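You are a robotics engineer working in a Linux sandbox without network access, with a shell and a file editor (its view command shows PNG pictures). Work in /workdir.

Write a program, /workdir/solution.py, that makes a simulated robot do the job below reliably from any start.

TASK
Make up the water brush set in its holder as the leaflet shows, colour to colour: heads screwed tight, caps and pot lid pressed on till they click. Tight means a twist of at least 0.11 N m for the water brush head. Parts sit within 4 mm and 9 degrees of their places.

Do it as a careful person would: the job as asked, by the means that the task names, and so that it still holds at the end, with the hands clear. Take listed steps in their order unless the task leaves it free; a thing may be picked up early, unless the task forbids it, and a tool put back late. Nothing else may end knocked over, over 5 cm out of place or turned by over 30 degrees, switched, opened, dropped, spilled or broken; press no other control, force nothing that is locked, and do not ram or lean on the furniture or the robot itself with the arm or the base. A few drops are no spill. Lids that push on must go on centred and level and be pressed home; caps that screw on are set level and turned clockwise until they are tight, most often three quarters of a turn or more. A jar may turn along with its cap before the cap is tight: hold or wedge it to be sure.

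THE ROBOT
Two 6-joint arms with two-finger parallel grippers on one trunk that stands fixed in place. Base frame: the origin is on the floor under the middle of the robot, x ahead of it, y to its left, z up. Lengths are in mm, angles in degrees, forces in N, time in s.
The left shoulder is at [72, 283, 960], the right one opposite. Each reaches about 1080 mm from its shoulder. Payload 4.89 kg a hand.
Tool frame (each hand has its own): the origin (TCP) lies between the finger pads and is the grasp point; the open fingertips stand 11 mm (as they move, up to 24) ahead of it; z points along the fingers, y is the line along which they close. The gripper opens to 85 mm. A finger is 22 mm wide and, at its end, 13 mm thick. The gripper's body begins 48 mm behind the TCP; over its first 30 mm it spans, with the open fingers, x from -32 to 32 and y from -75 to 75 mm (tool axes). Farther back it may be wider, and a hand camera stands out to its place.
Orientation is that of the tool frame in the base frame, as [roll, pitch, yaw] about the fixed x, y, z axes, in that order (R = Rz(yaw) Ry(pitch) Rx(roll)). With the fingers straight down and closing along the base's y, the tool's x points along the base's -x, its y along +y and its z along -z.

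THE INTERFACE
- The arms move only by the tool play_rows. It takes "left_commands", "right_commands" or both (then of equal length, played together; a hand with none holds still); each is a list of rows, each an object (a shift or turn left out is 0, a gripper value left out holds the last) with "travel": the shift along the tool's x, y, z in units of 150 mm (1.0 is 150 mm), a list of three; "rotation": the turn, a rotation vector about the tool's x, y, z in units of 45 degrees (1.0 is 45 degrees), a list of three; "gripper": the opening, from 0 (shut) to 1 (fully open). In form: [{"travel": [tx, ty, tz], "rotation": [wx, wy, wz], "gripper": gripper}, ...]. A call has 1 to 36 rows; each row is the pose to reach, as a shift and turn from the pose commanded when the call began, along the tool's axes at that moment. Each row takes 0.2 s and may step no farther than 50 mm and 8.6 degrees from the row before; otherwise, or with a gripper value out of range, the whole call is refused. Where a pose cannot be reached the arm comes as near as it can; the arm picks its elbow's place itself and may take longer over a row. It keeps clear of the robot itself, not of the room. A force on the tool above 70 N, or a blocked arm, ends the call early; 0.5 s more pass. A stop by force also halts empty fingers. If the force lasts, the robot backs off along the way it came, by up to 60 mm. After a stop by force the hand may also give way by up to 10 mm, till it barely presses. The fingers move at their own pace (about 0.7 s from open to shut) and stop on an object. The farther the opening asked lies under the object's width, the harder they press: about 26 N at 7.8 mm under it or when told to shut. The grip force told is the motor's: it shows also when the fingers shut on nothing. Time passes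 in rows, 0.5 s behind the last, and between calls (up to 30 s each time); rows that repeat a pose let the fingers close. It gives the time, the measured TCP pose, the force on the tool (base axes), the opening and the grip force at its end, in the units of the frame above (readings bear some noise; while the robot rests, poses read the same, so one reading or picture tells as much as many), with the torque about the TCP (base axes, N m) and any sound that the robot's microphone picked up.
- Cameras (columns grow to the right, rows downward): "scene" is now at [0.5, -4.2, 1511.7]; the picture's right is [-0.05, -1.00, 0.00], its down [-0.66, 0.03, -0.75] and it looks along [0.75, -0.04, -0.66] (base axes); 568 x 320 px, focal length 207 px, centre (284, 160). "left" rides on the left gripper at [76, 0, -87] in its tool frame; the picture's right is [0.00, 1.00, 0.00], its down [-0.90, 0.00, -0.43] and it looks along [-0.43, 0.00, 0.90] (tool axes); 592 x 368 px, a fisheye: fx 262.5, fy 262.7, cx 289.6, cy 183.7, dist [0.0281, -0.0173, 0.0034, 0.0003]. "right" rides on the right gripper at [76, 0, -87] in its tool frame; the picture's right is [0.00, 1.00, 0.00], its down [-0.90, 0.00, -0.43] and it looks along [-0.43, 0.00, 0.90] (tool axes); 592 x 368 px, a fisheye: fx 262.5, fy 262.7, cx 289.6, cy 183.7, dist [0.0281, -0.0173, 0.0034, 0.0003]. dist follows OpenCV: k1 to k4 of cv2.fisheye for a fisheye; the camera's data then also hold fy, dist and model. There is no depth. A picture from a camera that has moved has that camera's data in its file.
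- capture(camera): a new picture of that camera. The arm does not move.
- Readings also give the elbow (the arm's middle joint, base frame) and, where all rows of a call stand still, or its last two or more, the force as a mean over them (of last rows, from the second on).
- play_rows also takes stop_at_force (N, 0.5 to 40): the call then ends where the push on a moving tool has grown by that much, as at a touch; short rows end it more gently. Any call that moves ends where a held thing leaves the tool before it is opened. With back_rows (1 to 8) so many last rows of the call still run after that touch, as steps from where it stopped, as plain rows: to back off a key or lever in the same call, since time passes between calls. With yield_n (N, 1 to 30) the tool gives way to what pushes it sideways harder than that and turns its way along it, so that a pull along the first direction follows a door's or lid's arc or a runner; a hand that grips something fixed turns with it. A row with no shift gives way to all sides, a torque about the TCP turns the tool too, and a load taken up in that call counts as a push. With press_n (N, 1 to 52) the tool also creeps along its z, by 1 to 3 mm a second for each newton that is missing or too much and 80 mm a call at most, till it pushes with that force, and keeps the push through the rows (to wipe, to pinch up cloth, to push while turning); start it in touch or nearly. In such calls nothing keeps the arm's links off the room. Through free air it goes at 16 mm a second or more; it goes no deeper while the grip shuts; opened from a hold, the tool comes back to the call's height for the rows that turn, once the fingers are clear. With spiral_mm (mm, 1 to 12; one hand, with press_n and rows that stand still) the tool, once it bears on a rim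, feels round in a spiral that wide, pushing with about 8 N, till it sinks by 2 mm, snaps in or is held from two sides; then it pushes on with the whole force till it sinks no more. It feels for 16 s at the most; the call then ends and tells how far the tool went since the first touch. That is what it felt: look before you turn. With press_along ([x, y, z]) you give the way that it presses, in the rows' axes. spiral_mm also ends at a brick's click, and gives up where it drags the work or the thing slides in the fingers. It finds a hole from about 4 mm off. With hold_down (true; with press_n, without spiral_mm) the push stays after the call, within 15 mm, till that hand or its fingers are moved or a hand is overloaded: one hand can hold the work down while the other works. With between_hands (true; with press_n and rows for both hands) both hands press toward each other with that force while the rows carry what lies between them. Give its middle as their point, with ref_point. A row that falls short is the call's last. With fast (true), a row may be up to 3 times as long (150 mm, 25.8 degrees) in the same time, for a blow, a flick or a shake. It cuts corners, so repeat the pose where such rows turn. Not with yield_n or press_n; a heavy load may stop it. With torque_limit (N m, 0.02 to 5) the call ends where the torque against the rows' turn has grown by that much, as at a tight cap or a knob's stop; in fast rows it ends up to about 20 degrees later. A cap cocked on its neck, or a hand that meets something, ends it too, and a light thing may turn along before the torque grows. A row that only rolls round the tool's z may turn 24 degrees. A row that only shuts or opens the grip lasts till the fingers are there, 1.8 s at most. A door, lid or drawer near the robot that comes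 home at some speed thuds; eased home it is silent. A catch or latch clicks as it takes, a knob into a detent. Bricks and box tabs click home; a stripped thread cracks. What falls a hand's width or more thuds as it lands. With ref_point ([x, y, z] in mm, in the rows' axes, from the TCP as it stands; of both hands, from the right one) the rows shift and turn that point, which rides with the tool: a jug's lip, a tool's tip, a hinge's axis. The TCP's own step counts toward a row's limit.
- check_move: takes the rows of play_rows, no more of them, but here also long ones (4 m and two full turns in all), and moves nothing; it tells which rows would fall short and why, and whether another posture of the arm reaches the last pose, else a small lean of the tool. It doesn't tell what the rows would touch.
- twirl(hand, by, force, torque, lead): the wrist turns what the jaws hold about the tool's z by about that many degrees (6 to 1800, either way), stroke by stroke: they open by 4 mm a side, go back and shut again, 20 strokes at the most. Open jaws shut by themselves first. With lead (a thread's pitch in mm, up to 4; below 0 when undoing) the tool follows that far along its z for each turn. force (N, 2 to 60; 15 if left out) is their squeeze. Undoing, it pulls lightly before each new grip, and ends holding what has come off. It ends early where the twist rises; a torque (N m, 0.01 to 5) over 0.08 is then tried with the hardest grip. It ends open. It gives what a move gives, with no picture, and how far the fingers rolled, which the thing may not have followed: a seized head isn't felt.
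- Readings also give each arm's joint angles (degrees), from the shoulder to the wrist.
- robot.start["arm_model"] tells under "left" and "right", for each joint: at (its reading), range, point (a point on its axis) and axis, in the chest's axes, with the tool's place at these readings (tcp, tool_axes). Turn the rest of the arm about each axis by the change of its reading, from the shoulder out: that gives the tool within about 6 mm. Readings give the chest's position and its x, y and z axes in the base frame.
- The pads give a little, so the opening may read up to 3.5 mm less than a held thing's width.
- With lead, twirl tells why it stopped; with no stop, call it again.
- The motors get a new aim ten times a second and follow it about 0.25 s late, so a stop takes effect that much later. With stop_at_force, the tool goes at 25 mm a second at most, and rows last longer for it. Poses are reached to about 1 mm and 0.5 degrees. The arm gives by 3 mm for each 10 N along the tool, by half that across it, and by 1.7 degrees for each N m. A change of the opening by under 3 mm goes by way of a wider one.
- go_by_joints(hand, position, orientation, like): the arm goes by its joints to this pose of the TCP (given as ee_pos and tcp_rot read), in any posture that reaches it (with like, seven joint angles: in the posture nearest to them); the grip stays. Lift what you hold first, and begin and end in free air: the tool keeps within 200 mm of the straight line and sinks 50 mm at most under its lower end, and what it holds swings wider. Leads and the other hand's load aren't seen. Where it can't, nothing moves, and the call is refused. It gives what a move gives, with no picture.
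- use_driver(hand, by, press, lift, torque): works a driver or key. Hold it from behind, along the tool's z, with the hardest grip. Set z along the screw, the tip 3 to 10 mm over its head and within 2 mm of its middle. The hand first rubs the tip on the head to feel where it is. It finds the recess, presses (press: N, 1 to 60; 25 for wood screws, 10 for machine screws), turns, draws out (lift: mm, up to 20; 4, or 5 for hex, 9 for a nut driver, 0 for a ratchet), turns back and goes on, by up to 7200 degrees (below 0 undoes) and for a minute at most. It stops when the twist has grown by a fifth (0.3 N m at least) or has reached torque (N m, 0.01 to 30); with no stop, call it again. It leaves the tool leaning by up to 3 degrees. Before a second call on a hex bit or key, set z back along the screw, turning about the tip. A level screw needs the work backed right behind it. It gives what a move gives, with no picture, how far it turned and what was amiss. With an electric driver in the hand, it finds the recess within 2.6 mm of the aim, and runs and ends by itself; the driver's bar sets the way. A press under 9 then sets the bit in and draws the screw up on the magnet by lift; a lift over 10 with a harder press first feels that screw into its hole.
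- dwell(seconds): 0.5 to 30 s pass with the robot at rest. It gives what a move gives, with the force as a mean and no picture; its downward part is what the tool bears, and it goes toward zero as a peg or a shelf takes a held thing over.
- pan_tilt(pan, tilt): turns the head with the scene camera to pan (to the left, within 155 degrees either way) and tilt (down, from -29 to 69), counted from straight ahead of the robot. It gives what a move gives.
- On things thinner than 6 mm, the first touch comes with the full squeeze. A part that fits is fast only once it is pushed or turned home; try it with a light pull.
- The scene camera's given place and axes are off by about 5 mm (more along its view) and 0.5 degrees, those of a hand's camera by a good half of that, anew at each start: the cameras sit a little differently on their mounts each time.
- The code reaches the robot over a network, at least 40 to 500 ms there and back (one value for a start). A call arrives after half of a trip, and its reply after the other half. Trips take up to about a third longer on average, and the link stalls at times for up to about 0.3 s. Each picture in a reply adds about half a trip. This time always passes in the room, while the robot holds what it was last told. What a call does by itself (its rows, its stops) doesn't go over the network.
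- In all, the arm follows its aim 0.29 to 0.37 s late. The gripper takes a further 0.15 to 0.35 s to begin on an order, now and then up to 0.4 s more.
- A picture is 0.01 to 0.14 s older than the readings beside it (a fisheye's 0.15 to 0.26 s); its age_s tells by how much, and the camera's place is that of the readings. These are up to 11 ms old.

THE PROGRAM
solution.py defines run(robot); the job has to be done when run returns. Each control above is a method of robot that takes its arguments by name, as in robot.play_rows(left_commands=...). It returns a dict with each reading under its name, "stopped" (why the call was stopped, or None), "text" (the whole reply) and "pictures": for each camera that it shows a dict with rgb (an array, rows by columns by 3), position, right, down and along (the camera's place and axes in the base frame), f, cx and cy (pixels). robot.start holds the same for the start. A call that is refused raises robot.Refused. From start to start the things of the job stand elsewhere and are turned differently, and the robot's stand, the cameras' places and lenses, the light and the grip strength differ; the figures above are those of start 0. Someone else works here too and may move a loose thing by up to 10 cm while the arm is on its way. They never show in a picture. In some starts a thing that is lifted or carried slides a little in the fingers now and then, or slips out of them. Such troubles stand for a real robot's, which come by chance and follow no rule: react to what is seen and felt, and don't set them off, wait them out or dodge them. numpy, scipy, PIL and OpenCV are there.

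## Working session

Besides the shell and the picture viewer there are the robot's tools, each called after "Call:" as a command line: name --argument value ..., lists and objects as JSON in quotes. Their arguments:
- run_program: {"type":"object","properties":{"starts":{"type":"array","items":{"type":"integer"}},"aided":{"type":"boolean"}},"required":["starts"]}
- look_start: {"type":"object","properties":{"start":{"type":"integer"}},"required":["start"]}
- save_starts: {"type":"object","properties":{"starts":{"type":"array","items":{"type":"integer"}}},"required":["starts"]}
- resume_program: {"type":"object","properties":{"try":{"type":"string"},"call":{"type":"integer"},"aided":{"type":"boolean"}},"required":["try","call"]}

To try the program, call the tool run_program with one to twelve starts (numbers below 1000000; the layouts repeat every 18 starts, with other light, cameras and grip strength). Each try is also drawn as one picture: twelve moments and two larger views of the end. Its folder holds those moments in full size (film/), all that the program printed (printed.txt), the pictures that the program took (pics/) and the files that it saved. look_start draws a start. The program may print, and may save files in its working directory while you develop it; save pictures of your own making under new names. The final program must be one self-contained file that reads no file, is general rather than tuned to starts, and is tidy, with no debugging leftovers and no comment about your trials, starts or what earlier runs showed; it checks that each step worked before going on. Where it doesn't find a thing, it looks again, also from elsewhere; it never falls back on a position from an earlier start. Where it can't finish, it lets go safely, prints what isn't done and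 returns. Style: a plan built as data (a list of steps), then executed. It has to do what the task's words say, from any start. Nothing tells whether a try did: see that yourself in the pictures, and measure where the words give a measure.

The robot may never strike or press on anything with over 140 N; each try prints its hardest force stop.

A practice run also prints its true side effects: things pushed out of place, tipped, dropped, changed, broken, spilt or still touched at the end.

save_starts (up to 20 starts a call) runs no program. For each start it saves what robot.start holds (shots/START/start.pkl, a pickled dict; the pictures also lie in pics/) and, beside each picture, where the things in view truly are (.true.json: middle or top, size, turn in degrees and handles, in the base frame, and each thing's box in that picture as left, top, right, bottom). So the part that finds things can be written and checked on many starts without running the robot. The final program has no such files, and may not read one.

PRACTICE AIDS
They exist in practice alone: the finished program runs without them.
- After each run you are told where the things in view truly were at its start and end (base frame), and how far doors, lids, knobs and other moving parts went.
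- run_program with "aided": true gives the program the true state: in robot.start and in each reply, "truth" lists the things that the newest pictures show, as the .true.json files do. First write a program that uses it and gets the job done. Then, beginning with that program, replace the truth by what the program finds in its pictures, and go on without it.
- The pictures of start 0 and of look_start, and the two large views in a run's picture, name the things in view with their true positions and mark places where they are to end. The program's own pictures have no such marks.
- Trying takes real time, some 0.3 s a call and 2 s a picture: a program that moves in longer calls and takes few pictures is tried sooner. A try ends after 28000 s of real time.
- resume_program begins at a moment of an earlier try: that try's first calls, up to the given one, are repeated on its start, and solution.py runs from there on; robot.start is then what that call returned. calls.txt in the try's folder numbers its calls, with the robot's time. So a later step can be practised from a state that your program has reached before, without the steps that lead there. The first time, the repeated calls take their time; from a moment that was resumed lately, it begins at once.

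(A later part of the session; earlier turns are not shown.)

```bash
cd /workdir; cat src/a_core.py src/b_shapes.py
```

```text
"""Makes up the water brush set: barrels, heads, caps, pot and lid, in the leaflet's order.

Lengths are in mm, angles in degrees, forces in N and torques in N m. A pose is a 4 x 4 matrix.
A part's own z runs from its foot to its top.
"""
from dataclasses import dataclass
from functools import cached_property, lru_cache
from itertools import product

import cv2
import numpy as np
from scipy import ndimage
from scipy.spatial.distance import cdist
from scipy.spatial.transform import Rotation


class Setback(Exception):
    """A step did not work; it may work after a fresh look."""


# ---------------------------------------------------------------- geometry

X, Y, Z = np.eye(3)
DOWN = np.diag([-1.0, 1.0, -1.0])


def vec(*values):
    return np.array(values, float)


def unit(v):
    return v / np.maximum(np.linalg.norm(v, axis=-1, keepdims=True), 1e-9)


def turn(axis_angle):
    return cv2.Rodrigues(np.radians(axis_angle))[0]


def turn_of(rotation):
    return Rotation.from_matrix(rotation).as_rotvec(degrees=True)


def pose(position=(0, 0, 0), rotation=np.eye(3)):
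    matrix = np.eye(4)
    matrix[:3, :3], matrix[:3, 3] = rotation, position
    return matrix


def inverse(p):
    return pose(-p[:3, :3].T @ p[:3, 3], p[:3, :3].T)


def carry(p, points):
    """The points of a frame at pose p, in the outer frame."""
    return np.asarray(points, float) @ p[:3, :3].T + p[:3, 3]


def shifted(p, offset):
    return pose(p[:3, 3] + offset, p[:3, :3])


def swung(p, centre, angle):
    """Pose p turned about the vertical through centre."""
    rotation = turn(angle * Z)
    return pose(centre - rotation @ centre, rotation) @ p


def bearing(v):
    return np.degrees(np.arctan2(v[1], v[0]))


def toward(heading):
    return vec(np.cos(np.radians(heading)), np.sin(np.radians(heading)), 0)


def attitude(heading, lean, camera_up=False):
    """Fingers down, then leant to point towards heading; they close on a level line."""
    return turn(heading * Z) @ turn(-lean * Y) @ DOWN @ turn(180.0 * camera_up * Z)


def lean_and_twist(rotation):
    axis = np.cross(-Z, rotation[:, 2])
    lean = unit(axis) * np.degrees(np.arctan2(np.linalg.norm(axis), -rotation[2, 2]))
    return lean, bearing((turn(-lean) @ rotation @ DOWN)[:, 0])


def box_corners(low, high):
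    return np.array(list(product(*zip(low, high))), float)


# ---------------------------------------------------------------- the hands

FULL_GAP = 85.0
PAD_HALF_WIDTH = 11.0
PALM_BOX = ((-19, -38, -98), (19, 38, -60))
BODY_BOXES = [((-32, -38, -98), (32, 38, -48)), ((-38, -38, -200), (38, 38, -98)),
              ((-56, -19, -121), (-30, 19, -80)), ((38, -13, -124), (97, 13, -80)),
              ((-62, -62, -305), (62, 62, -200))]


def fingertip(gap):
    """How far the fingertips stand ahead of the TCP at this opening."""
    return np.sqrt(57.15 ** 2 - (gap / 2 - 6) ** 2) - 33


def finger_boxes(gap):
    """Both fingers as boxes (low corner, high corner) in the tool frame."""
    half, tip = gap / 2, fingertip(gap)
    finger = [((-11, half, tip - 38), (11, half + 7, tip)),
              ((-10, half + 7, tip - 38), (10, half + 13, tip - 6)),
              ((-13, half, tip - 56), (13, half + 16, tip - 36)),
              ((-11, half + 16, tip - 56), (11, half + 33, tip - 42)),
              ((-19, min(half, 8), -80), (19, half + 14, tip - 56)),
              ((-13, 60, -92), (13, 76, -34))]
    return finger + [((low[0], -high[1], low[2]), (high[0], -low[1], high[2])) for low, high in finger]


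@lru_cache(None)
def hand_skin(gap):
    """Points all over the hand's surface, closer together near the fingertips."""
    points = []
    for low, high in finger_boxes(gap) + BODY_BOXES:
        pitch = 4.0 if high[2] > -33 else 9.0 if high[2] > -150 else 30.0
        grid = np.array(list(product(*(np.linspace(a, b, int((b - a) / pitch) + 2)
                                       for a, b in zip(low, high)))))
        points.append(grid[(np.isclose(grid, low) | np.isclose(grid, high)).any(1)])
    return np.vstack(points)


def pinch(point, heading, lean, width, camera_up=False):
    """The tool pose that puts the lowest edge of the pads on either side of point."""
    corner = attitude(heading, lean) @ vec(PAD_HALF_WIDTH, 0, fingertip(width))
    return pose(point - corner, attitude(heading, lean, camera_up))


class Arm:
    """One arm: its readings, its reach and its moves."""

    MAX_ROWS, ROW_TURN = 36, 7.5
    MAX_ROLL, ELBOW_SPARE, WRIST_SPARE = 168.0, 8.0, 25.0

    def __init__(self, robot, name):
        self.robot, self.name, self.reply = robot, name, robot.start
        self.sounds = ""
        model = robot.start["arm_model"][name]
        chest = vec(*robot.start["chest position"])
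        point, axis = np.array(model["point"]) + chest, np.array(model["axis"])
        tcp, across = model["tcp"] + chest, axis[1]
        wrist = point[5] + (tcp - point[5]) @ axis[5] * axis[5]
        self.root = vec(*point[0, :2], point[1, 2])
        self.sideways = (wrist - point[0]) @ across
        self.hand_length = np.linalg.norm(tcp - wrist)
        self.wrist_length = np.linalg.norm(wrist - point[5])
        self.span = sum(np.linalg.norm(np.cross(point[b] - point[a], across))
                        for a, b in ((1, 3), (3, 4)))
        self.rest = pose(self.root + vec(500, 0, 40), DOWN)

    def reading(self, what):
        return self.reply[f"{self.name}_{what}"]

    @property
    def pose(self):
        rotation = Rotation.from_euler("xyz", self.reading("tcp_rot"), degrees=True)
        return pose(self.reading("ee_pos"), rotation.as_matrix())

    @property
    def gap(self):
        return self.reading("finger_gap")

    def posture(self, p):
        """The arm's bearing, its spare reach, its wrist's bend and its roll at tool pose p."""
        wrist = p[:3, 3] - self.hand_length * p[:3, 2] - self.root
        angle = bearing(wrist) - np.degrees(np.arcsin(self.sideways / np.hypot(*wrist[:2])))
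        link = np.cross(p[:3, 2], toward(angle + 90))
        bend = np.degrees(np.arcsin(min(np.linalg.norm(link), 1)))
        link = unit(link)
        joint = wrist - self.wrist_length * link
        spare = self.span - np.hypot(joint @ toward(angle), joint[2])
        roll = np.degrees(np.arctan2(np.cross(p[:3, 0], link) @ p[:3, 2], -link @ p[:3, 0]))
        return angle, spare, bend, roll

    def reaches(self, *poses):
        return all(spare > self.ELBOW_SPARE and bend > self.WRIST_SPARE and abs(roll) < self.MAX_ROLL
                   for _, spare, bend, roll in map(self.posture, poses))

    def within_reach(self, p, spare=ELBOW_SPARE / 2):
        """Pose p, drawn in towards the shoulder as far as needed."""
        for _ in range(200):
            if self.posture(p)[1] > spare:
                break
            p = shifted(p, -2 * toward(bearing(p[:3, 3] - self.root)))
        return p

    def line(self, start, goal, step):
        """Poses from start to goal, rolling the way that the wrist's range allows."""
        (lean0, twist0), (lean1, twist1) = lean_and_twist(start[:3, :3]), lean_and_twist(goal[:3, :3])
        before, after = self.posture(start), self.posture(goal)
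        wanted = after[0] - before[0] - after[3] + before[3]
        twist = wanted + (twist1 - twist0 - wanted + 180) % 360 - 180
        travel = goal[:3, 3] - start[:3, 3]
        swing = np.linalg.norm(lean1 - lean0) + abs(twist)
        count = int(max(np.linalg.norm(travel) / step, swing / self.ROW_TURN)) + 1
        paces = np.ones(count) if count < 3 else np.r_[0.5, np.ones(count - 1), 0.5]
        return [pose(start[:3, 3] + t * travel,
                     turn(lean0 + t * (lean1 - lean0)) @ turn((twist0 + t * twist) * Z) @ DOWN)
                for t in np.cumsum(paces) / paces.sum()]

    def note(self, reply):
        """Keeps a reply's readings. Tells whether the call ended at a limit that was set for it."""
        self.reply = reply
        self.sounds += f" {reply.get('heard', '')}"
        if reply["stopped"] and "asked" not in reply["stopped"]:
            raise Setback(f"the {self.name} arm {reply['stopped']}")
        return bool(reply["stopped"])

    def play(self, poses, gap=None, **limits):
        """Runs through the poses. Tells whether one of the limits ended the move."""
        for first in range(0, len(poses), self.MAX_ROWS):
            here = inverse(self.pose)
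            rows = [{"travel": (step[:3, 3] / 150).tolist(), "rotation": (turn_of(step[:3, :3]) / 45).tolist()}
                    for step in (here @ p for p in poses[first:first + self.MAX_ROWS])]
            if gap is not None:
                rows[0]["gripper"] = gap / FULL_GAP
            if self.note(self.robot.play_rows(**{f"{self.name}_commands": rows}, **limits)):
                return True
        return False

    def move(self, goal, step=40.0, settle=0):
        self.play(self.line(self.pose, goal, step) + [goal] * settle)

    def rise(self, height, settle=0):
        self.move(self.within_reach(shifted(self.pose, height * Z)), 15.0, settle)

    def trim(self, goal, point, tolerance=0.3):
        """Repeats a small move until this point of the tool frame is where goal puts it."""
        for _ in range(4):
            miss = carry(self.pose, point) - carry(goal, point)
            if np.linalg.norm(miss * (1, 1, 0.6)) < tolerance:
                return
            self.move(goal, step=10.0)

    def feel(self, goal, force, step):
        """Moves towards goal until something pushes back. Tells whether something did."""
        return self.play(self.line(self.pose, goal, step), stop_at_force=force)

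    def grip(self, gap):
        self.note(self.robot.play_rows(**{f"{self.name}_commands": [{"gripper": min(gap / FULL_GAP, 1.0)}] * 2}))

    def wait(self):
        self.note(self.robot.dwell(seconds=0.5))


# ---------------------------------------------------------------- the things of the set

COLOURS = ("blue", "green", "red")

# Mixes of red, green and blue in which a surface stands out from all that may lie behind it.
CONTRAST = {"blue": vec(-0.5, -0.5, 1), "green": vec(-1, 1.3, -0.3), "red": vec(0.8, -1.3, 0.5),
            "yellow": vec(0.3, 0.7, -1), "dark": vec(-0.5, -0.5, -0.5)}
SPOKES = np.array([toward(heading)[:2] for heading in range(5, 360, 10)])


def solid(profile, core=(0, 0), centre=(0, 0)):
    """Points on a convex body: circles (height, radius) drawn out round a core rectangle."""
    return np.vstack([np.c_[radius * SPOKES + np.sign(SPOKES) * core + centre, np.full(len(SPOKES), height)]
                      for height, radius in profile])


@dataclass(frozen=True, eq=False)
class Kind:
    """The shape of a part: a body in the part's colour and, on some, a pale tip."""
    name: str
    width: float
    depth: float
    body: np.ndarray
    tip: np.ndarray = None

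    @property
    def solids(self):
        return [self.body] if self.tip is None else [self.body, self.tip]

    @cached_property
    def skin(self):
        """Points all along the surface."""
        rings = np.vstack(self.solids).reshape(-1, len(SPOKES), 3)[:, ::3]
        return np.vstack([np.linspace(a, b, int((b - a)[0, 2] / 4) + 2).reshape(-1, 3) for a, b in zip(rings, rings[1:])])

    @property
    def body_length(self):
        return self.body[:, 2].max()

    @property
    def length(self):
        return self.solids[-1][:, 2].max()


BARREL = Kind("barrel", 17.0, 12.0, solid([(0, 1.5), (3, 4), (74, 4), (78, 1.5)], core=(2, 4.5)),
              solid([(78, 4.5), (86, 4.5)]))
HEAD = Kind("head", 15.3, 15.3, solid([(0, 7.6), (15, 7.6)]), solid([(15, 5.5), (47, 3)]))
CAP = Kind("cap", 15.3, 15.3, solid([(0, 7.65), (35, 7.65), (39, 6.6), (41, 4.5)]))
POT = Kind("pot", 44.0, 44.0, solid([(0, 22), (42, 22)]))
LID = Kind("lid", 50.6, 50.6, solid([(0, 25.3), (10, 25.3), (11, 24.3)]))
POT_MOUTH = solid([(42, 19.5)])

# The holder's frame lies in its top, in the middle socket; x points away from the labels.
HOLDER_HEIGHT, SOCKET_DEPTH = 36.0, 28.0
SOCKETS = [vec(0, y, -SOCKET_DEPTH) for y in (45, 0, -45)]
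RECESS = vec(-2.1, -109.7, -14)
LABELS = [solid([(0, 0)], core=(8, 15), centre=(-24.5, socket[1])) for socket in SOCKETS]
HOLES = [solid([(0, 0)], core=(6.6, 9.2), centre=socket[:2]) for socket in SOCKETS] + \
        [solid([(0, 22.8)], centre=RECESS[:2])]
HOLDER_SOLIDS = [box_corners((-38.5, -148, -36), (30, 72, 0)), box_corners((-16, -171, -36), (8, 95, -27))]

BOARD_TOP = 8.0
BOARD = box_corners((-40, -62.5, 0), (40, 62.5, BOARD_TOP))
PEGS = [solid([(15, 3)], centre=at) for at in product((-22.5, 22.5), (-44, 0, 44))]


@dataclass(eq=False)
class Part:
    kind: Kind
    colour: str
    pose: np.ndarray = None
    placed: bool = False
    fast: bool = False

    def __str__(self):
        return f"{self.colour} {self.kind.name}"

    @property
    def middle(self):
        return carry(self.pose, self.kind.body_length / 2 * Z)

    @property
    def upright(self):
        return self.pose[2, 2] > 0.9

    @property
    def patches(self):
        """What marks the part out in a picture, as (convex body, contrast) pairs."""
        if self.kind is POT:
            return [(POT_MOUTH, "dark")]
        sunk = SOCKET_DEPTH if self.kind is BARREL and self.placed else 0
        return [(np.maximum(self.kind.body, (-np.inf, -np.inf, sunk)), self.colour)]

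    @property
    def solids(self):
        return [carry(self.pose, points) for points in self.kind.solids]
```

```bash
cd /workdir; cat src/c_vision.py src/d_find.py
```

```text
# ---------------------------------------------------------------- pictures

CAMERA_MOUNT = pose((76.3, 0, -86.5), turn(-25.5 * Y) @ turn(90 * Z))


def disc(radius):
    return cv2.getStructuringElement(cv2.MORPH_ELLIPSE, (2 * radius + 1,) * 2)


def rounded_out(tint):
    """The tint with the hollows of its small blobs filled, as where a tip hides a collar."""
    filled = tint.copy()
    for blob in cv2.findContours(np.uint8(tint > 0.4), cv2.RETR_EXTERNAL, cv2.CHAIN_APPROX_SIMPLE)[0]:
        hull = cv2.convexHull(blob)
        if 20 < cv2.contourArea(hull) < 1200:
            cv2.fillConvexPoly(filled, hull, 1)
    return filled


class Camera:
    """A hand's camera. Its mount is measured on the holder."""

    def __init__(self):
        self.mount = CAMERA_MOUNT


class View:
    """A picture from a hand's camera, with the hand's pose."""

    def __init__(self, camera, picture, tool, gap):
        self.camera, self.lens, self.tool = camera, picture, tool
        self.rgb = cv2.GaussianBlur(picture["rgb"].astype(np.float32), (0, 0), 0.6)
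        self.clear = self.unobstructed(gap)
        shown = self.rgb[self.clear > 0]
        white = np.median(shown[shown.sum(1) >= np.median(shown.sum(1))], 0) + 1
        balanced = self.rgb * white.mean() / white
        red, green, blue = np.moveaxis(balanced / (balanced.sum(2, keepdims=True) + 20), 2, 0)
        excess = {"blue": blue - np.maximum(red, green) - 0.05, "green": green - np.maximum(red, blue) - 0.02,
                  "red": red - 1.7 * green + 0.7 * np.minimum(blue, red) - 0.17,
                  "yellow": np.minimum(red, green) - blue - 0.18}
        self.tint = {colour: np.clip(amount / 0.1, 0, 1) for colour, amount in excess.items()}
        self.shade = {colour: rounded_out(tint) for colour, tint in self.tint.items()}

    @property
    def pose(self):
        return self.tool @ self.camera.mount

    def unobstructed(self, gap):
        """A mask of the pixels that show neither the hand nor the rim of the lens."""
        mask = np.zeros(self.rgb.shape[:2], np.uint8)
        cv2.circle(mask, (int(self.lens["cx"]), int(self.lens["cy"])), int(1.1 * self.lens["f"]), 1, -1)
        mask[[0, -1]] = 0
        for box in finger_boxes(gap) + [PALM_BOX]:
            corners = self.project(carry(self.tool, box_corners(*box)))
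            cv2.fillConvexPoly(mask, cv2.convexHull(corners.round().astype(np.int32)), 0)
        return cv2.erode(mask, disc(3)).astype(np.float32)

    def compare_with_table(self, table_points):
        """Adds layers that tell how much lighter than the table a pixel is, and how unlike it."""
        pixels = self.project(table_points)
        shown = sample(self.rgb, pixels)[sample(self.clear, pixels) > 0.5]
        ratio = np.log((self.rgb + 12) / (np.median(shown if len(shown) > 200 else self.rgb.reshape(-1, 3), 0) + 12))
        light = ratio.mean(2)
        cast = np.linalg.norm(ratio - light[..., None], axis=2)
        self.shade.update(light=light, foreign=np.clip(np.maximum(cast / 0.08 - 1, -light / 0.3 - 2.7), 0, 1))

    def project(self, points):
        x, y, z = np.moveaxis(carry(inverse(self.pose), points), -1, 0)
        radius = np.hypot(x, y) + 1e-9
        angle = np.minimum(np.arctan2(radius, z), 1.5)
        scale = angle * np.polyval([*self.lens["dist"][::-1], 1], angle ** 2) / radius
        return np.stack([self.lens["f"] * scale * x + self.lens["cx"],
                         self.lens["fy"] * scale * y + self.lens["cy"]], -1)

    def ray(self, pixel):
        lens = self.lens
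        matrix = np.array([[lens["f"], 0, lens["cx"]], [0, lens["fy"], lens["cy"]], [0, 0, 1]])
        flat = cv2.fisheye.undistortPoints(vec([pixel]), matrix, vec(*lens["dist"]))
        return self.pose[:3, :3] @ np.r_[flat.ravel(), 1]


def sample(image, pixels):
    """The image's values at these pixels; 0 outside of it."""
    flat = pixels.reshape(-1, 2).astype(np.float32)
    padded = np.resize(flat, (len(flat) // 512 + 1, 512, 2))
    values = cv2.remap(image, padded, None, cv2.INTER_LINEAR)
    return values.reshape(-1, *image.shape[2:])[:len(flat)].reshape(pixels.shape[:-1] + image.shape[2:])


def consensus(views, colours, points):
    """How far the views that see these points agree that they have these colours; near views count more."""
    total, weights = 0, 2e-6
    for view in views:
        pixels = view.project(points)
        weight = (sample(view.clear, pixels) / ((points - view.pose[:3, 3]) ** 2).sum(-1))[..., None]
        total = total + weight * sample(np.dstack([view.shade[c] for c in colours]), pixels).reshape(
            *points.shape[:-1], -1)
        weights = weights + weight
    return total / weights


def outline(view, points):
    """Points along a convex body's outline, their pixels, and the outward normals there."""
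    local = carry(inverse(view.pose), points)
    if local[:, 2].min() < 20:
        return None
    hull = cv2.convexHull(np.float32(1000 * local[:, :2] / local[:, 2:]), returnPoints=False).ravel()
    corners = points[np.r_[hull, hull[0]]]
    run = np.r_[0, np.cumsum(np.linalg.norm(np.diff(view.project(corners), axis=0), axis=1))]
    marks = np.linspace(0, run[-1], int(np.clip(run[-1] / 3, 16, 100)), endpoint=False) + 0.1
    at, ahead = (np.stack([np.interp(marks + lead, run, c) for c in corners.T], 1) for lead in (0, 0.05))
    pixels = view.project(at)
    tangents = unit(view.project(ahead) - pixels)
    return at, pixels, tangents[:, ::-1] * (1, -1)


def find_edges(view, points, contrast, reach):
    """Looks for a body's outline within reach pixels of where it is expected.

    Gives the outline points in plain view, how their pixels move outward per mm, and how far
    out the edge lies (NaN where there is none)."""
    traced = outline(view, points)
    if traced is None:
        return np.empty((0, 3)), np.empty((0, 3)), np.empty(0)
    at, pixels, normals = traced
    steps = np.arange(-reach - 2.5, reach + 2.6, 0.5)
    lines = pixels[:, None] + normals[:, None] * steps[:, None]
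    rgb, steps = sample(view.rgb, lines), steps[1:-1]
    change = rgb[:, :-2] - rgb[:, 2:]
    fall = change @ CONTRAST[contrast]
    window = (fall * (1 - 0.04 * np.abs(steps)))[:, 4:-4].argmax(1)[:, None] + np.arange(9)
    fall, change = np.take_along_axis(fall, window, 1), np.take_along_axis(change, window[..., None], 1)
    mass = (change * change[:, 2:7].sum(1, keepdims=True)).sum(2)
    mass = np.maximum(mass - 0.5 * mass.max(1, keepdims=True), 0) + 1e-6
    miss = (mass * steps[window]).sum(1) / mass.sum(1)
    miss[fall[:, 4] < np.maximum(6, 0.9 * fall.max(1))] = np.nan
    slope = ((view.project(at[:, None] + 0.1 * np.eye(3)) - pixels[:, None]) * normals[:, None]).sum(2) / 0.1
    visible = sample(view.clear, lines[:, 4:-4]).min(1) > 0.5
    return at[visible], slope[visible], miss[visible]


FREE, SLIDING = (8, 8, 8, 8, 8, 8), (8, 8, 0.01, 0.01, 0.01, 8)


def screw(twist, centre):
    """The motion that turns by twist[3:] about centre and shifts by twist[:3]."""
    rotation = turn(twist[3:])
    return pose(centre - rotation @ centre + twist[:3], rotation)


def leverage(points, slope, centre):
    return np.c_[slope, np.radians(np.cross(points - centre, slope))]


def fit(patches, where, views, play, axes=np.eye(3), cameras=(), reaches=(7, 5, 4, 3, 2, 2)):
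    """Moves a thing until the outlines of its patches lie on the edges in the views.

    play holds how far it may be expected to shift along and turn about the axes. The mounts of
    the cameras that are listed are adjusted too. Gives the pose and the share of the outlines
    that matches, or None for the share if too little of them is in view."""
    sizes = [6] * (1 + len(cameras)) + [len({contrast for _, contrast in patches})]
    swell_of = {contrast: sum(sizes[:-1]) + i for i, contrast in enumerate(sorted({c for _, c in patches}))}
    stiffness = 1 / np.r_[play, [4, 4, 4, 0.6, 0.6, 0.6] * len(cameras), [0.15] * sizes[-1]] ** 2
    total, middle = np.zeros(sum(sizes)), np.vstack([points for points, _ in patches]).mean(0)
    for reach in reaches:
        centre, rows, misses = carry(where, middle), [], []
        for view, (points, contrast) in product(views, patches):
            at, slope, miss = find_edges(view, carry(where, points), contrast, reach)
            row = np.zeros((len(at), len(total)))
            row[:, :6] = leverage(at @ axes, slope @ axes, centre @ axes)
            if view.camera in cameras:
                first = 6 + 6 * cameras.index(view.camera)
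                row[:, first:first + 6] = -leverage(carry(inverse(view.pose), at), slope @ view.pose[:3, :3], 0)
            row[:, swell_of[contrast]] = 1
            rows.append(row)
            misses.append(miss - total[swell_of[contrast]])
        rows, misses = np.vstack(rows), np.concatenate(misses)
        if len(misses) < 12:
            return where, None
        seen = np.isfinite(misses)
        rows, gaps, step = rows[seen], misses[seen], np.zeros(len(total))
        for scale in (reach / 2, reach / 3, reach / 4):
            weighted = rows.T / (1 + ((gaps - rows @ step) / scale) ** 2)
            step = np.linalg.solve(weighted @ rows + np.diag(stiffness), weighted @ gaps - stiffness * total)
        total += step
        where = screw(np.r_[axes @ step[:3], axes @ step[3:6]], centre) @ where
        for i, camera in enumerate(cameras):
            camera.mount = camera.mount @ screw(step[6 + 6 * i:12 + 6 * i], np.zeros(3))
    return where, np.exp(-(gaps - rows @ step) ** 2).sum() / len(misses)


# ---------------------------------------------------------------- finding things

@dataclass
class Holder:
    pose: np.ndarray
    colours: tuple

    @property
    def patches(self):
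        return list(zip(LABELS, self.colours)) + [(hole, "dark") for hole in HOLES]


def spot_holder(view):
    """Finds the row of three labels; their spacing tells how far away it is."""
    middles = np.array([label.mean(0) for label in LABELS])
    on_label = [(x, y, 0) for x, y in product((-4, 4), (-10, 0, 10))]
    beside = [(0, -22.5, 0), (0, 22.5, 0), (14, -10, 0), (14, 10, 0), (-13, 0, 0)]
    probes = (middles - middles[1])[:, None] + (on_label + beside)
    tints = np.dstack([view.tint[colour] for colour in COLOURS])
    blobs = [cv2.connectedComponentsWithStats(np.uint8(view.tint[colour] > 0.5)) for colour in COLOURS]
    rays = [view.ray(centre) for _, _, stats, centres in blobs
            for centre in centres[1:][stats[1:, cv2.CC_STAT_AREA] > 25]]
    spots = np.array([view.pose[:3, 3] - ray * drop / min(ray[2], -0.1)
                      for ray in rays for drop in np.geomspace(170, 520, 45)])
    best_score, holder = 0.5, None
    for rotation in (turn(yaw * Z) for yaw in range(-40, 41, 5) if rays):
        seen = sample(tints, view.project(spots[:, None, None] + probes @ rotation.T))
        inside, outside = seen[:, :, :len(on_label)].mean(2), seen[:, :, len(on_label):].max(3).mean((1, 2))
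        order = inside.argmax(2)
        scores = (inside.max(2).mean(1) - outside) * (np.sort(order) == (0, 1, 2)).all(1)
        best = scores.argmax()
        if scores[best] > best_score:
            best_score = scores[best]
            holder = Holder(pose(spots[best], rotation) @ pose(-middles[1]), tuple(COLOURS[i] for i in order[best]))
    if holder:
        holder.pose, match = fit(holder.patches, holder.pose, [view], (20, 20, 20, 0.01, 0.01, 5))
        if match and match > 0.5:
            return holder
    return None


def calibrate(holder, views):
    """Measures the holder's pose and the cameras' mounts together."""
    cameras = list(dict.fromkeys(view.camera for view in views))
    holder.pose, match = fit(holder.patches, holder.pose, views, (10, 10, 10, 0.01, 0.01, 3),
                             cameras=cameras, reaches=(9, 8, 6, 4, 3, 2, 2, 2))
    return match


def along(axis, middle, kind):
    """The pose of a part whose body has this middle and this axis, its wide side level."""
    side = unit(np.cross(axis, Z)) if abs(axis[2]) < 0.99 else Y
    return pose(middle - axis * kind.body_length / 2, np.c_[np.cross(side, axis), side, axis])


def tip_shows(kind, where, views):
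    """From -1 to 1: how much less yellow than its sides the place of the part's pale tip is."""
    heights = np.linspace(kind.body_length + 3, (kind.body_length + kind.length) / 2 + 2, 4)
    middle, total, weights = carry(where, heights[:, None] * Z), 0, 1e-12
    for view in views:
        sight = middle[0] - view.pose[:3, 3]
        side = np.cross(where[:3, 2], unit(sight))
        pixels = view.project(middle + unit(side) * vec(0, -7, 7)[:, None, None])
        on, left, right = np.log(sample(view.rgb, pixels) + 12) @ CONTRAST["blue"]
        weight = sample(view.clear, pixels).min() * (side @ side) ** 2 / (sight @ sight)
        total, weights = total + weight * np.clip(10 * on - 5 * (left + right), -1, 1).mean(), weights + weight
    return total / weights


def nearest_views(views, point, count=7):
    showing = [view for view in views if sample(view.clear, view.project(point[None]))[0] > 0.5]
    return sorted(showing, key=lambda view: np.linalg.norm(view.pose[:3, 3] - point))[:count]


def peaks(scores, points, apart, least, count=3):
    """Index pairs (shape, point) of the best scores, at points that lie apart."""
    found = []
    while len(found) < count and scores.size and scores.max() > least:
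        found.append(np.unravel_index(scores.argmax(), scores.shape))
        scores = np.where(np.linalg.norm(points - points[found[-1][1]], axis=1) < apart, least, scores)
    return found


def resting(kind, where, support):
    """The pose nearest to where at which the part stands or lies flat on a support of this height."""
    middle, axis = carry(where, kind.body_length / 2 * Z), where[:3, 2]
    if axis[2] > 0.7:
        return pose((*middle[:2], support))
    return along(unit(axis * (1, 1, 0)), vec(*middle[:2], support + kind.depth / 2), kind)


class Survey:
    """What a set of views tells about the table top round the holder."""

    PITCH, LOW, HIGH = 3.0, vec(-270, -360, 0), vec(120, 420, 78)
    LAYERS = COLOURS + ("yellow",)
    AXES = [Z] + [turn(yaw * Z) @ turn(tilt * Y) @ X for yaw in range(0, 180, 12) for tilt in (0, -20, 20, -45, 45)]
    FAIR_MATCH, GOOD_MATCH = 0.4, 0.65

    def __init__(self, holder, views):
        self.views, self.holder = views, holder
        self.origin = carry(holder.pose, -HOLDER_HEIGHT * Z) + self.LOW
        self.cubes = self.grid(self.PITCH, np.arange(0, self.HIGH[2], self.PITCH))
        self.agreed = dict(zip(self.LAYERS, np.moveaxis(consensus(views, self.LAYERS, self.cubes), -1, 0)))
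        for colour in self.LAYERS:
            self.take_out(colour, holder.pose, HOLDER_SOLIDS[0])
        apron = carry(holder.pose, [(x, y, -HOLDER_HEIGHT) for x in range(-180, -40, 5) for y in range(-220, 220, 5)])
        for view in views:
            view.compare_with_table(apron)
        self.board = self.locate_board()

    def grid(self, pitch, heights):
        steps = [np.arange(0, span, pitch) for span in (self.HIGH - self.LOW)[:2]]
        return self.origin + np.stack(np.meshgrid(*steps, heights, indexing="ij"), -1)

    def level(self, layer, height, pitch):
        """The points of a level grid, and the views' consensus on a layer there."""
        points = self.grid(pitch, [height])[:, :, 0]
        return points, consensus(self.views, [layer], points)[..., 0]

    def take_out(self, colour, where, body):
        cells = np.nonzero(self.agreed[colour] > 0.1)
        local = carry(inverse(where), self.cubes[cells])
        self.agreed[colour][cells] *= ((local < body.min(0) - 2) | (local > body.max(0) + 2)).any(1)

    def colour_at(self, colour, points):
        cells = np.moveaxis(np.int32((points - self.origin) / self.PITCH + 0.5), -1, 0)
        flat = np.ravel_multi_index(tuple(cells), self.cubes.shape[:3], mode="clip")
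        return self.agreed[colour].flat[flat] * (points[..., 2] > self.origin[2])

    def support_under(self, point):
        """The height of the table, the peg board or the holder, whichever lies under the point."""
        for where, box in ((self.holder.pose, HOLDER_SOLIDS[0]), (self.board, BOARD)):
            if where is not None:
                local = carry(inverse(where), point)
                if ((local > box.min(0)) & (local < box.max(0)))[:2].all():
                    return where[2, 3] + box[:, 2].max()
        return self.origin[2]

    def colour_guesses(self, kind, colour):
        """Rival poses for each likely place: one with colour inside of the body and none around it."""
        smooth = ndimage.uniform_filter(self.agreed[colour], 3) * (self.cubes[..., 2] > self.origin[2] + 5)
        middles = self.cubes[(smooth > 0.2) & (smooth > 0.93 * ndimage.maximum_filter(smooth, 5))]
        length, radius, spokes = kind.body_length, kind.width / 2, solid([(0, 1)])[::6]
        heights = np.linspace(4, length - 4, int(length / 20) + 2)[:, None, None] * Z
        axes, scores = self.AXES if kind in (BARREL, CAP) else [Z], []
        for axis in axes:
            inside, around, ends = (
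                self.colour_at(colour, middles[:, None, None] + carry(along(axis, 0, kind), probes)).mean(1)
                for probes in (heights + (radius - 4) * spokes, heights + (radius + 6) * spokes,
                               vec([-5 * Z, (length + 5) * Z])))
            scores.append(inside.mean(1) - 0.4 * around.mean(1) - 0.2 * around.max(1) - 0.2 * ends.mean(1))
        for axis, middle in peaks(np.array(scores), middles, max(14, length / 2), 0.05, count=12):
            axis, middle = axes[axis], middles[middle]
            if kind is HEAD:
                views = nearest_views(self.views, middle)
                lying = [along(toward(heading), middle, kind) for heading in range(0, 360, 12)]
                yield [along(Z, middle, kind), max(lying, key=lambda p: tip_shows(kind, p, views))]
            else:
                yield [along(way, middle, kind) for way in (axis, -axis) if way[2] > -0.9]

    def pot_guesses(self):
        """The likely poses: a light ring round a darker inside."""
        radii = 1.5 * np.hypot(*np.mgrid[-15:16, -15:16])
        rim, inside = np.abs(radii - 20.7) < 1.3, np.abs(radii - 16) < 2
        for base in (0, BOARD_TOP, HOLDER_HEIGHT + RECESS[2], HOLDER_HEIGHT):
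            points, light = self.level("light", base + POT.length, 1.5)
            scores = cv2.filter2D(light, -1, rim / rim.sum() - inside / inside.sum())
            points = points.reshape(-1, 3)
            for _, best in peaks(scores.reshape(1, -1), points, 25, 0.05, count=4):
                yield [pose(points[best] - POT.length * Z)]

    def rate(self, part, where, match, views):
        """How well a fitted pose explains the views."""
        kind, score = part.kind, match or 0
        if kind.tip is not None:
            score *= 0.8 + 0.3 * tip_shows(kind, where, views) + 0.15 * (kind is HEAD) * where[2, 2]
        if kind is not POT:
            probes = solid([(height, kind.depth / 2 - 3) for height in np.linspace(3, kind.body_length - 3, 6)])
            score *= min(self.colour_at(part.colour, carry(where, probes)).mean() / 0.35, 1)
        return score

    def locate(self, part):
        """The pose at which the part matches the views best, or None. Flat on its support is likeliest."""
        kind, best = part.kind, (self.FAIR_MATCH, None)
        for rivals in self.pot_guesses() if kind is POT else self.colour_guesses(kind, part.colour):
            middle = carry(rivals[0], kind.body_length / 2 * Z)
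            views = nearest_views(self.views, middle)
            for guess in rivals if len(views) > 1 else []:
                free, free_match = fit(part.patches, guess, views, FREE)
                flat = resting(kind, free, self.support_under(carry(free, kind.body_length / 2 * Z)))
                flat, flat_match = fit(part.patches, flat, views, SLIDING, reaches=(4, 3, 2, 2))
                if DEBUG: print('     ', part, free[:3, 3], free[:3, 2], round(self.rate(part, free, free_match, views), 2), round(self.rate(part, flat, flat_match, views), 2))  #DEV
                best = max(best, (self.rate(part, free, free_match, views) - 0.15, free),
                           (self.rate(part, flat, flat_match, views), flat), key=lambda rival: rival[0])
            if best[0] > self.GOOD_MATCH:
                break
        self.score = best[0]  #DEV
        if best[1] is not None and kind is not POT:
            self.take_out(part.colour, best[1], kind.body)
        return best[1]

    def locate_board(self):
        """The peg board is a dark oblong with a lighter surround."""
        points, light = self.level("light", BOARD_TOP, self.PITCH)
        offsets = self.PITCH * np.moveaxis(np.mgrid[-30:31, -30:31, 0:1], 0, -1)[:, :, 0]
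        turns, scores = [turn(yaw * Z) for yaw in range(-90, 90, 6)], []
        for rotation in turns:
            beyond = (np.abs(offsets @ rotation) - BOARD.max(0))[..., :2].max(2)
            inside, around = beyond < -2, np.abs(beyond - 6) < 4
            scores.append(cv2.filter2D(np.clip(light + 1, 0, 1), -1, around / around.sum() - inside / inside.sum(),
                                       borderType=cv2.BORDER_CONSTANT).ravel())
        points = points.reshape(-1, 3)
        for rotation, middle in peaks(np.array(scores), points, 40, 0.3):
            guess = pose(points[middle] - BOARD_TOP * Z, turns[rotation])
            where, match = fit([(BOARD, "dark")], guess, self.views, SLIDING)
            if match and match > self.FAIR_MATCH:
                return where
        return None

    def strangers(self, known):
        """The points covered by each larger thing on the table that is not among the known solids."""
        points, foreign = self.level("foreign", 14, self.PITCH)
        explained = np.zeros(foreign.shape, np.uint8)
        for body in known:
            cv2.fillConvexPoly(explained, cv2.convexHull(np.int32((body - self.origin)[:, 1::-1] / self.PITCH)), 1)
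        mask = np.uint8(foreign > 0.55) & (1 - cv2.dilate(explained, disc(3)))
        mask[points[..., 0] > self.holder.pose[0, 3] + 30] = 0
        solid_part = cv2.dilate(cv2.morphologyEx(mask, cv2.MORPH_OPEN, disc(3)), disc(18))
        count, labels, stats, _ = cv2.connectedComponentsWithStats(cv2.dilate(mask & solid_part, disc(4)))
        inland = (stats[:, cv2.CC_STAT_TOP] > 0) & (stats[:, cv2.CC_STAT_LEFT] > 0)
        blobs = [points[(labels == i) & (mask > 0)] for i in range(1, count) if inland[i]]
        return [blob for blob in blobs if len(blob) * self.PITCH ** 2 > 700]
```

```bash
cd /workdir; cat src/e_bench.py src/f_handle.py
```

```text
# ---------------------------------------------------------------- free space

LEAFLET_FOOT, LEAFLET_SLOPE = 38.0, 0.36
CLUTTER_HEIGHT, FAR_END = 28.0, box_corners((-300, 400, 0), (100, 690, 85))
HOVER, FLYING_HEIGHT, HOME = 60.0, 55.0, 3.0


class Room:
    """The free space over the table: a height map of the things on it, with the leaflet behind."""

    LOW, SIZE = vec(-450, -600, -HOLDER_HEIGHT), (600, 1300)

    def __init__(self, holder, bodies, leaflet):
        self.origin, self.leaflet = holder.pose[:3, 3] + self.LOW, leaflet - self.LOW[0]
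        heights = np.zeros(self.SIZE, np.uint8)
        for body in sorted((body - self.origin for body in bodies), key=lambda body: body[:, 2].max()):
            hull = cv2.convexHull(np.int32(body[:, 1::-1] + 0.5))
            cv2.fillConvexPoly(heights, hull, int(np.clip(body[:, 2].max() + 0.5, 1, 255)))
        self.levels = [(top, cv2.distanceTransform(np.uint8(heights < top), cv2.DIST_L2, 5))
                       for top in np.unique(heights)[1:]]

    def clearance(self, points):
        """The least distance of these points from anything; room below them counts threefold."""
        x, y, z = (points - self.origin).T
        cells = np.ravel_multi_index((np.int32(x + 0.5), np.int32(y + 0.5)), self.SIZE, mode="clip")
        squares = min((distance.take(cells) ** 2 + 9 * np.maximum(z - top, 0) ** 2).min()
                      for top, distance in self.levels)
        return min(np.sqrt(squares) - 0.5, (self.leaflet + LEAFLET_SLOPE * z - x).min())

    def flies(self, points):
        """Whether these points are well above the table and all that is on it."""
        return points[:, 2].min() > self.origin[2] + FLYING_HEIGHT and self.clearance(points - 8 * Z) > 6


# ---------------------------------------------------------------- the bench

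# Where the hands look from: (place, heading, lean). The survey's places count from the holder.
LOOKOUTS = [("right", (700, -20, 1000), 0, 20), ("left", (700, 170, 1000), 0, 20),
            ("right", (700, -210, 1000), 0, 20), ("left", (620, 20, 1050), 0, 12),
            ("right", (800, 0, 1020), 15, 30)]
SURVEY = [("right", (-130, -200, 130), 0, 5), ("right", (-90, -190, 130), -80, 0),
          ("right", (-60, -80, 90), 50, 42), ("right", (-70, -50, 110), 85, 0), ("right", (-90, -20, 110), 0, 8),
          ("left", (-130, 290, 130), 0, 5), ("left", (-90, 200, 130), 80, 0), ("left", (-60, 10, 90), -50, 42),
          ("left", (-70, 0, 110), -85, 0), ("left", (-130, 130, 130), 0, 5), ("left", (-60, -20, 100), 20, 12)]
SURVEY_SHIFTS = [vec(0, 0, 0), vec(-45, 55, 10), vec(-25, -55, 25)]


@dataclass
class Load:
    """A part in a hand: its pose in the tool frame, and the tool pose at which it was taken."""
    arm: Arm
    part: Part
    hold: np.ndarray
    source: np.ndarray

    @property
    def foot(self):
        return carry(self.arm.pose, self.hold[:3, 3])


class Bench:
    """The robot at its table, and what it knows of the things there."""

    def __init__(self, robot):
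        self.robot = robot
        self.arms = {name: Arm(robot, name) for name in ("right", "left")}
        self.cameras = {arm: Camera() for arm in self.arms.values()}
        self.parts = [Part(kind, colour) for kind in (BARREL, CAP, HEAD) for colour in COLOURS]
        self.parts += [Part(LID, "yellow"), Part(POT, "white")]
        self.holder = self.seen = self.load = self.working = None
        self.fixtures, self.plan, self.table_area = [], [], None

    def part(self, kind, colour=None):
        return next(part for part in self.parts if part.kind is kind and colour in (None, part.colour))

    @property
    def table(self):
        return self.holder.pose[2, 3] - HOLDER_HEIGHT

    def room(self, *without):
        """The free space, were these parts not there. No part stands behind the leaflet's foot."""
        bodies = [carry(self.holder.pose, body) for body in HOLDER_SOLIDS + [FAR_END]] + self.fixtures
        bodies += [body for part in self.parts if part.pose is not None and part not in without
                   for body in part.solids]
        depths = [part.middle[0] - self.holder.pose[0, 3] + 25 for part in without if part.pose is not None]
        return Room(self.holder, bodies, max(depths + [LEAFLET_FOOT]))

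    def look(self, arm):
        reply = self.robot.capture(camera=arm.name)
        record(self, arm, reply)  #DEV
        return View(self.cameras[arm], reply["pictures"][arm.name], arm.pose, arm.gap)

    def travel(self, arm, goal, gap=None, settle=0):
        """Takes the hand, with its load, from one pose in free air to another, no higher than needed."""
        if self.working is not arm:
            self.park()
            self.working = arm
        room, points = self.room(), hand_skin(round(max(arm.gap, gap or 0)))
        if self.load:
            points = np.vstack([points, carry(self.load.hold, self.load.part.kind.skin)])
        step, start = 25.0 if self.load else 40.0, arm.pose
        for level in min(start[2, 3], goal[2, 3]) + np.arange(0, 260, 12):
            over = [arm.within_reach(shifted(p, max(level - p[2, 3], 0) * Z)) for p in (start, goal)]
            if all(room.flies(carry(arm.within_reach(p), points)) for p in arm.line(*over, 15.0)):
                path = arm.line(start, over[0], step) + arm.line(*over, step) + arm.line(over[1], goal, step)
                arm.play([arm.within_reach(p) for p in path] + [goal] * settle, gap)
                return
        raise Setback(f"no free way for the {arm.name} arm")

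    def park(self):
        if self.working:
            self.travel(self.working, self.working.rest)
            self.working = None

    def find_holder(self):
        for arm in self.arms.values():
            arm.move(arm.rest)
        for name, place, heading, lean in LOOKOUTS:
            arm = self.arms[name]
            arm.move(arm.within_reach(pose(place, attitude(heading, lean)), 25), settle=3)
            self.holder = spot_holder(self.look(arm))
            if self.holder:
                self.working = arm
                return
            arm.move(arm.rest)
        raise Setback("the holder is nowhere to be seen")

    def look_round(self, shift):
        room, views = self.room(), []
        for name, offset, heading, lean in SURVEY:
            arm = self.arms[name]
            goal = arm.within_reach(pose(self.holder.pose[:3, 3] + offset + shift, attitude(heading, lean)), 25)
            while not room.flies(carry(goal, hand_skin(FULL_GAP))):
                goal = arm.within_reach(shifted(goal, vec(-5, 0, 10)), 25)
            self.travel(arm, goal, FULL_GAP, settle=3)
            views.append(self.look(arm))
        return views

    def survey(self, step=None):
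        """Finds all parts that are not in place yet, looking again from elsewhere if one is missing.

        The part of the step at hand is looked for on its seat first."""
        for shift in SURVEY_SHIFTS:
            views = self.look_round(shift)
            if self.seen is None and (calibrate(self.holder, views) or 0) < 0.6:
                log('calibration failed')  #DEV
                continue
            self.chart(Survey(self.holder, views), step)
            if all(part.pose is not None for part in self.parts):
                return

    def chart(self, seen, step):
        self.seen, sought = seen, [part for part in self.parts if not part.placed]
        if step:
            part, seat = step.part, step.seat(self)
            part.pose = on_seat(part, seat, seen.views)
            height = np.inf if part.pose is None else part.pose[2, 3] - seat[2, 3]
            part.placed, part.fast = height < HANDLING[part.kind].landing, part.fast and height < HOME
            sought = [other for other in self.parts if not other.placed and (other is not part or part.pose is None)]
        for part in self.parts:
            if part not in sought and part.kind is not POT:
                seen.take_out(part.colour, part.pose, part.kind.body)
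        for part in sought:
            found = seen.locate(part)
            part.pose = part.pose if found is None else found
            log('found', part, None if found is None else part.middle, round(seen.score, 2), off(part))  #DEV
        board = [] if seen.board is None else [carry(seen.board, body) for body in [BOARD] + PEGS]
        known = [carry(self.holder.pose, body) for body in HOLDER_SOLIDS] + board
        known += [body for part in self.parts if part.pose is not None for body in part.solids]
        self.fixtures = board + [np.c_[points[:, :2], np.full(len(points), self.table + CLUTTER_HEIGHT)]
                                 for points in seen.strangers(known)]
        if self.table_area is None:
            covered = carry(inverse(self.holder.pose), np.vstack(known))
            self.table_area = covered.min(0), covered.max(0)


def on_seat(part, seat, views):
    """The pose of a part that stands on its seat or not quite down on it, or None."""
    kind, handling = part.kind, HANDLING[part.kind]
    patches, views = Part(kind, part.colour, placed=True).patches, nearest_views(views, seat[:3, 3] + kind.body_length * Z)
    best = (0.28, None)
    for height in np.arange(0, min(handling.mouth, 8) + 1, 4) if views else []:
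        where, match = fit(patches, shifted(seat, height * Z), views, (0.7, 0.7, 3, 0.7, 0.7, 0.01))
        if match and kind is not POT:
            inside = solid([(kind.body_length - depth, kind.depth / 2 - 3) for depth in (3, 6, 9)])
            match *= min(consensus(views, [part.colour], carry(where, inside)).mean() / 0.4, 1)
        log('   on_seat', part, height, where[:3, 3] - seat[:3, 3], where[:2, 2] * 57.3, match)  #DEV
        if match and where[2, 3] > seat[2, 3] - 3.5:
            best = max(best, (match, where), key=lambda rival: rival[0])
    return best[1]


# ---------------------------------------------------------------- ways to hold a part

@dataclass(frozen=True)
class Handling:
    """How a kind of part is held and set in place. Heights count from its foot or from its seat."""
    lean: float     # of the hand that holds it upright
    height: float   # of the pads' lowest edge then
    behind: float   # how far that edge is behind the part's axis
    lying: float    # where along a lying part it is held to be raised
    gap: float      # the opening of the fingers round it
    mouth: float    # the height at which it can first meet something
    landing: float  # the height that it gets below once it has found its way


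HANDLING = {BARREL: Handling(45, 52, 11, 66, 27, 28, 3), HEAD: Handling(25, 2.5, 4, 11, 25, 7.5, 6),
            CAP: Handling(25, 11, 14, 26, 25, 31, 3.5), POT: Handling(15, 24, 8, 30, 56, 14, 3),
            LID: Handling(12, 2, 9, 6, 62, 8, 4)}
RAISING_LEAN = 45.0
HEADINGS = sorted(range(-170, 181, 10), key=abs)
AMPLE, ENOUGH, SCANT = 9.0, 2.5, -1.5


def standing_grasp(kind, foot, heading):
    how = HANDLING[kind]
    return pinch(foot + how.height * Z - how.behind * toward(heading), heading, how.lean, kind.width)


def lying_grasp(kind, where, distance, heading, lean, behind=0.0, camera_up=False):
    underside = carry(where, distance * Z) - (kind.depth / 2 - 1.3) * Z
    return pinch(underside - behind * toward(heading), heading, lean, kind.width, camera_up)


def fetching_grasps(kind, where):
    """Tool poses from which the part can go straight to its seat."""
    if where[2, 2] < 0.7:
        return [lying_grasp(kind, where, HANDLING[kind].lying, bearing(-where[:, 2]), RAISING_LEAN, camera_up=True)]
    headings = bearing(where[:, 0]) + vec(0, 180) if kind is BARREL else HEADINGS
    return [standing_grasp(kind, where[:3, 3], heading) for heading in headings]


def shifting_grasps(kind, where):
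    """Tool poses from which the part can be set down elsewhere."""
    if where[2, 2] > 0.7:
        point = where[:3, 3] + HANDLING[kind].height * Z
        return fetching_grasps(kind, where) + [
            pinch(point - behind * toward(heading), heading, lean, kind.width)
            for (lean, behind), heading in product(((0, 11), (0, 17), (15, 15.5)), HEADINGS) if kind is not BARREL]
    return [lying_grasp(kind, where, share * kind.body_length, bearing(way * where[:, 2]), lean, behind, camera_up)
            for share, (lean, behind), camera_up, way in
            product((0.5, 0.35, 0.65, 0.2, 0.8), ((0, 11), (15, 9), (30, 4)), (False, True), (1, -1))]


def hold_of(tool, where):
    """A part's pose in the tool frame, once the fingers have centred it between them."""
    hold = inverse(tool) @ where
    axis = unit(hold[:3, 2] * (1, 0, 1))
    return pose(hold[:3, 3] * (1, 0, 1), np.c_[np.cross(Y, axis), Y, axis])


def seating_grasps(kind, seat, hold):
    """Tool poses that put a part, held like this, on its seat."""
    return [seat @ pose(rotation=turn(heading * Z)) @ inverse(hold)
            for heading in ((0, 180) if kind is BARREL else HEADINGS)]


def lift_off(kind):
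    """How far the hand rises from a part that stands in its place."""
    return kind.length - HANDLING[kind].height + 15


def margin(arm, room, kind, tool, rise):
    """The room round the open hand at this pose, if the arm can come straight down to it."""
    if not arm.reaches(tool, shifted(tool, rise * Z)):
        return -np.inf
    return min(np.floor(2 * room.clearance(carry(tool, hand_skin(HANDLING[kind].gap)))) / 2, AMPLE)


def roomiest(arm, room, kind, tools, rise=HOVER):
    """The first of these poses with the greatest margin, as (margin, pose)."""
    best = (-np.inf, None)
    for tool in tools:
        best = max(best, (margin(arm, room, kind, tool, rise), tool), key=lambda rival: rival[0])
        if best[0] == AMPLE:
            break
    return best


# ---------------------------------------------------------------- taking and leaving parts

def nearest_arms(bench, point):
    return sorted(bench.arms.values(), key=lambda arm: np.linalg.norm(point - arm.root))


def grip_part(bench, arm, part, grasp):
    """Comes down from above onto a grasp and shuts the fingers on the part."""
    if arm.feel(grasp, force=6, step=5):
        raise Setback(f"something is in the way of the {part}")
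    arm.trim(grasp, fingertip(part.kind.width) * Z, tolerance=0.6)
    bench.load = Load(arm, part, hold_of(arm.pose, part.pose), arm.pose)
    arm.grip(0)
    log('gripped', part, arm.name, arm.gap, arm.reading('gripper_force'))  #DEV
    check_load(bench)


def check_load(bench):
    load = bench.load
    if abs(load.arm.gap - load.part.kind.width) > 2.5:
        bench.load = None
        raise Setback(f"the {load.part} is not in the fingers")


def pick_up(bench, arm, part, grasp):
    """Makes sure from close by where the part is, takes it and lifts it."""
    bench.travel(arm, shifted(grasp, HOVER * Z), HANDLING[part.kind].gap, settle=3)
    where, match = fit(part.patches, part.pose, [bench.look(arm)], SLIDING)
    log('hover', part, arm.name, 'match', match, 'moved', where[:3, 3] - part.pose[:3, 3], 'before', off(part), 'after', off(part, where))  #DEV
    if match is not None and match < 0.4:
        part.pose = None
        raise Setback(f"the {part} is no longer where it was")
    grasp, part.pose = where @ inverse(part.pose) @ grasp, where
    grip_part(bench, arm, part, grasp)
    bench.look(arm); log('in hand 0', held_off(bench))  #DEV
    part.pose = None
    arm.rise(HOVER)


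def put_down(bench, tool):
    """Sets the load down at this tool pose and lets go of it."""
    arm, part, hold = bench.load.arm, bench.load.part, bench.load.hold
    bench.travel(arm, shifted(tool, HOVER * Z))
    arm.feel(shifted(tool, 12 * Z), force=4, step=5) or arm.feel(shifted(tool, -3 * Z), force=3, step=2)
    part.pose, bench.load = arm.pose @ hold, None
    log('put down', part, 'height', (arm.pose - tool)[2, 3])  #DEV
    arm.grip(HANDLING[part.kind].gap)
    arm.rise(HOVER)
    if part.pose[2, 3] > (tool @ hold)[2, 3] + 4:
        raise Setback(f"the {part} came down on something")
    part.pose = resting(part.kind, part.pose, bench.seen.support_under(part.middle))


def plan_seating(bench, step, arm, hold):
    kind = step.part.kind
    return roomiest(arm, bench.room(step.part, *step.stack), kind, seating_grasps(kind, step.seat(bench), hold),
                    max(lift_off(kind), HANDLING[kind].mouth + 15))


def plan_fetch(bench, step):
    """The best way to take the part straight to its seat, as (margin, arm, grasp)."""
    part, room, best = step.part, bench.room(step.part), (-np.inf, None, None)
    for arm in nearest_arms(bench, part.middle):
        spare, grasp = roomiest(arm, room, part.kind, fetching_grasps(part.kind, part.pose))
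        if spare > best[0] and plan_seating(bench, step, arm, hold_of(grasp, part.pose))[0] >= ENOUGH:
            best = (spare, arm, grasp)
    return best


def free_spots(bench, part, room):
    """Poses on open table for a part, standing or lying as it does now; the nearest come first."""
    kind, (low, high) = part.kind, bench.table_area
    spots = [carry(bench.holder.pose, (x, y, 0))
             for x, y in product(*(np.arange(a + 25, b - 25, 15) for a, b in zip(low[:2], high[:2])))]
    for spot in sorted(spots, key=lambda spot: np.linalg.norm(spot - part.middle)):
        for heading in range(-120, 121, 15):
            where = resting(kind, along(Z if part.upright else -toward(heading), spot, kind), bench.table)
            where = swung(where, spot, heading * part.upright)
            if room.clearance(carry(where, kind.skin)) > AMPLE:
                yield where


def plan_shift(bench, step, least):
    """A way to move the part to where it can be fetched from, as (arm, grasp, tool pose there)."""
    part, kind, room = step.part, step.part.kind, bench.room(step.part)
    takes = [(*roomiest(arm, room, kind, shifting_grasps(kind, part.pose)), arm)
             for arm in nearest_arms(bench, part.middle)]
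    takes = sorted((take for take in takes if take[0] >= least), key=lambda take: -take[0])
    level = resting(kind, part.pose, bench.table)
    usual = hold_of(fetching_grasps(kind, level)[0], level)
    seaters = [arm for arm in bench.arms.values() if plan_seating(bench, step, arm, usual)[0] >= ENOUGH]
    spots = list(free_spots(bench, part, room)) if takes else []
    for wanted, (spare, grasp, arm), where in product((AMPLE, 2 * ENOUGH), takes, spots):
        hold = hold_of(grasp, part.pose)
        tool = min((where @ pose(rotation=turn(spin * Z)) @ inverse(hold) for spin in (0, 180)),
                   key=lambda p: round(p[2, 2], 1))
        if margin(arm, room, kind, tool, HOVER) >= wanted and any(
                roomiest(other, room, kind, fetching_grasps(kind, where))[0] >= wanted for other in seaters):
            log('shift', part, arm.name, 'margin', spare, wanted, 'from', part.middle, 'to', carry(where, kind.body_length / 2 * Z), round(bearing(-where[:, 2])))  #DEV
            return arm, grasp, tool
    return None


def make_way(bench, step, least):
    """Moves the part to a better spot or, if it is hemmed in, a loose part next to it. Tells whether it did."""
    def distance(other):
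        return cdist(*(carry(part.pose, part.kind.skin) for part in (step.part, other.part))).min()

    loose = [other for other in bench.plan if not other.part.placed and other.part.pose is not None]
    for other in sorted((other for other in loose if distance(other) < 35), key=distance):
        shift = plan_shift(bench, other, least)
        if shift:
            arm, grasp, tool = shift
            pick_up(bench, arm, other.part, grasp)
            put_down(bench, tool)
            return True
    return False
```

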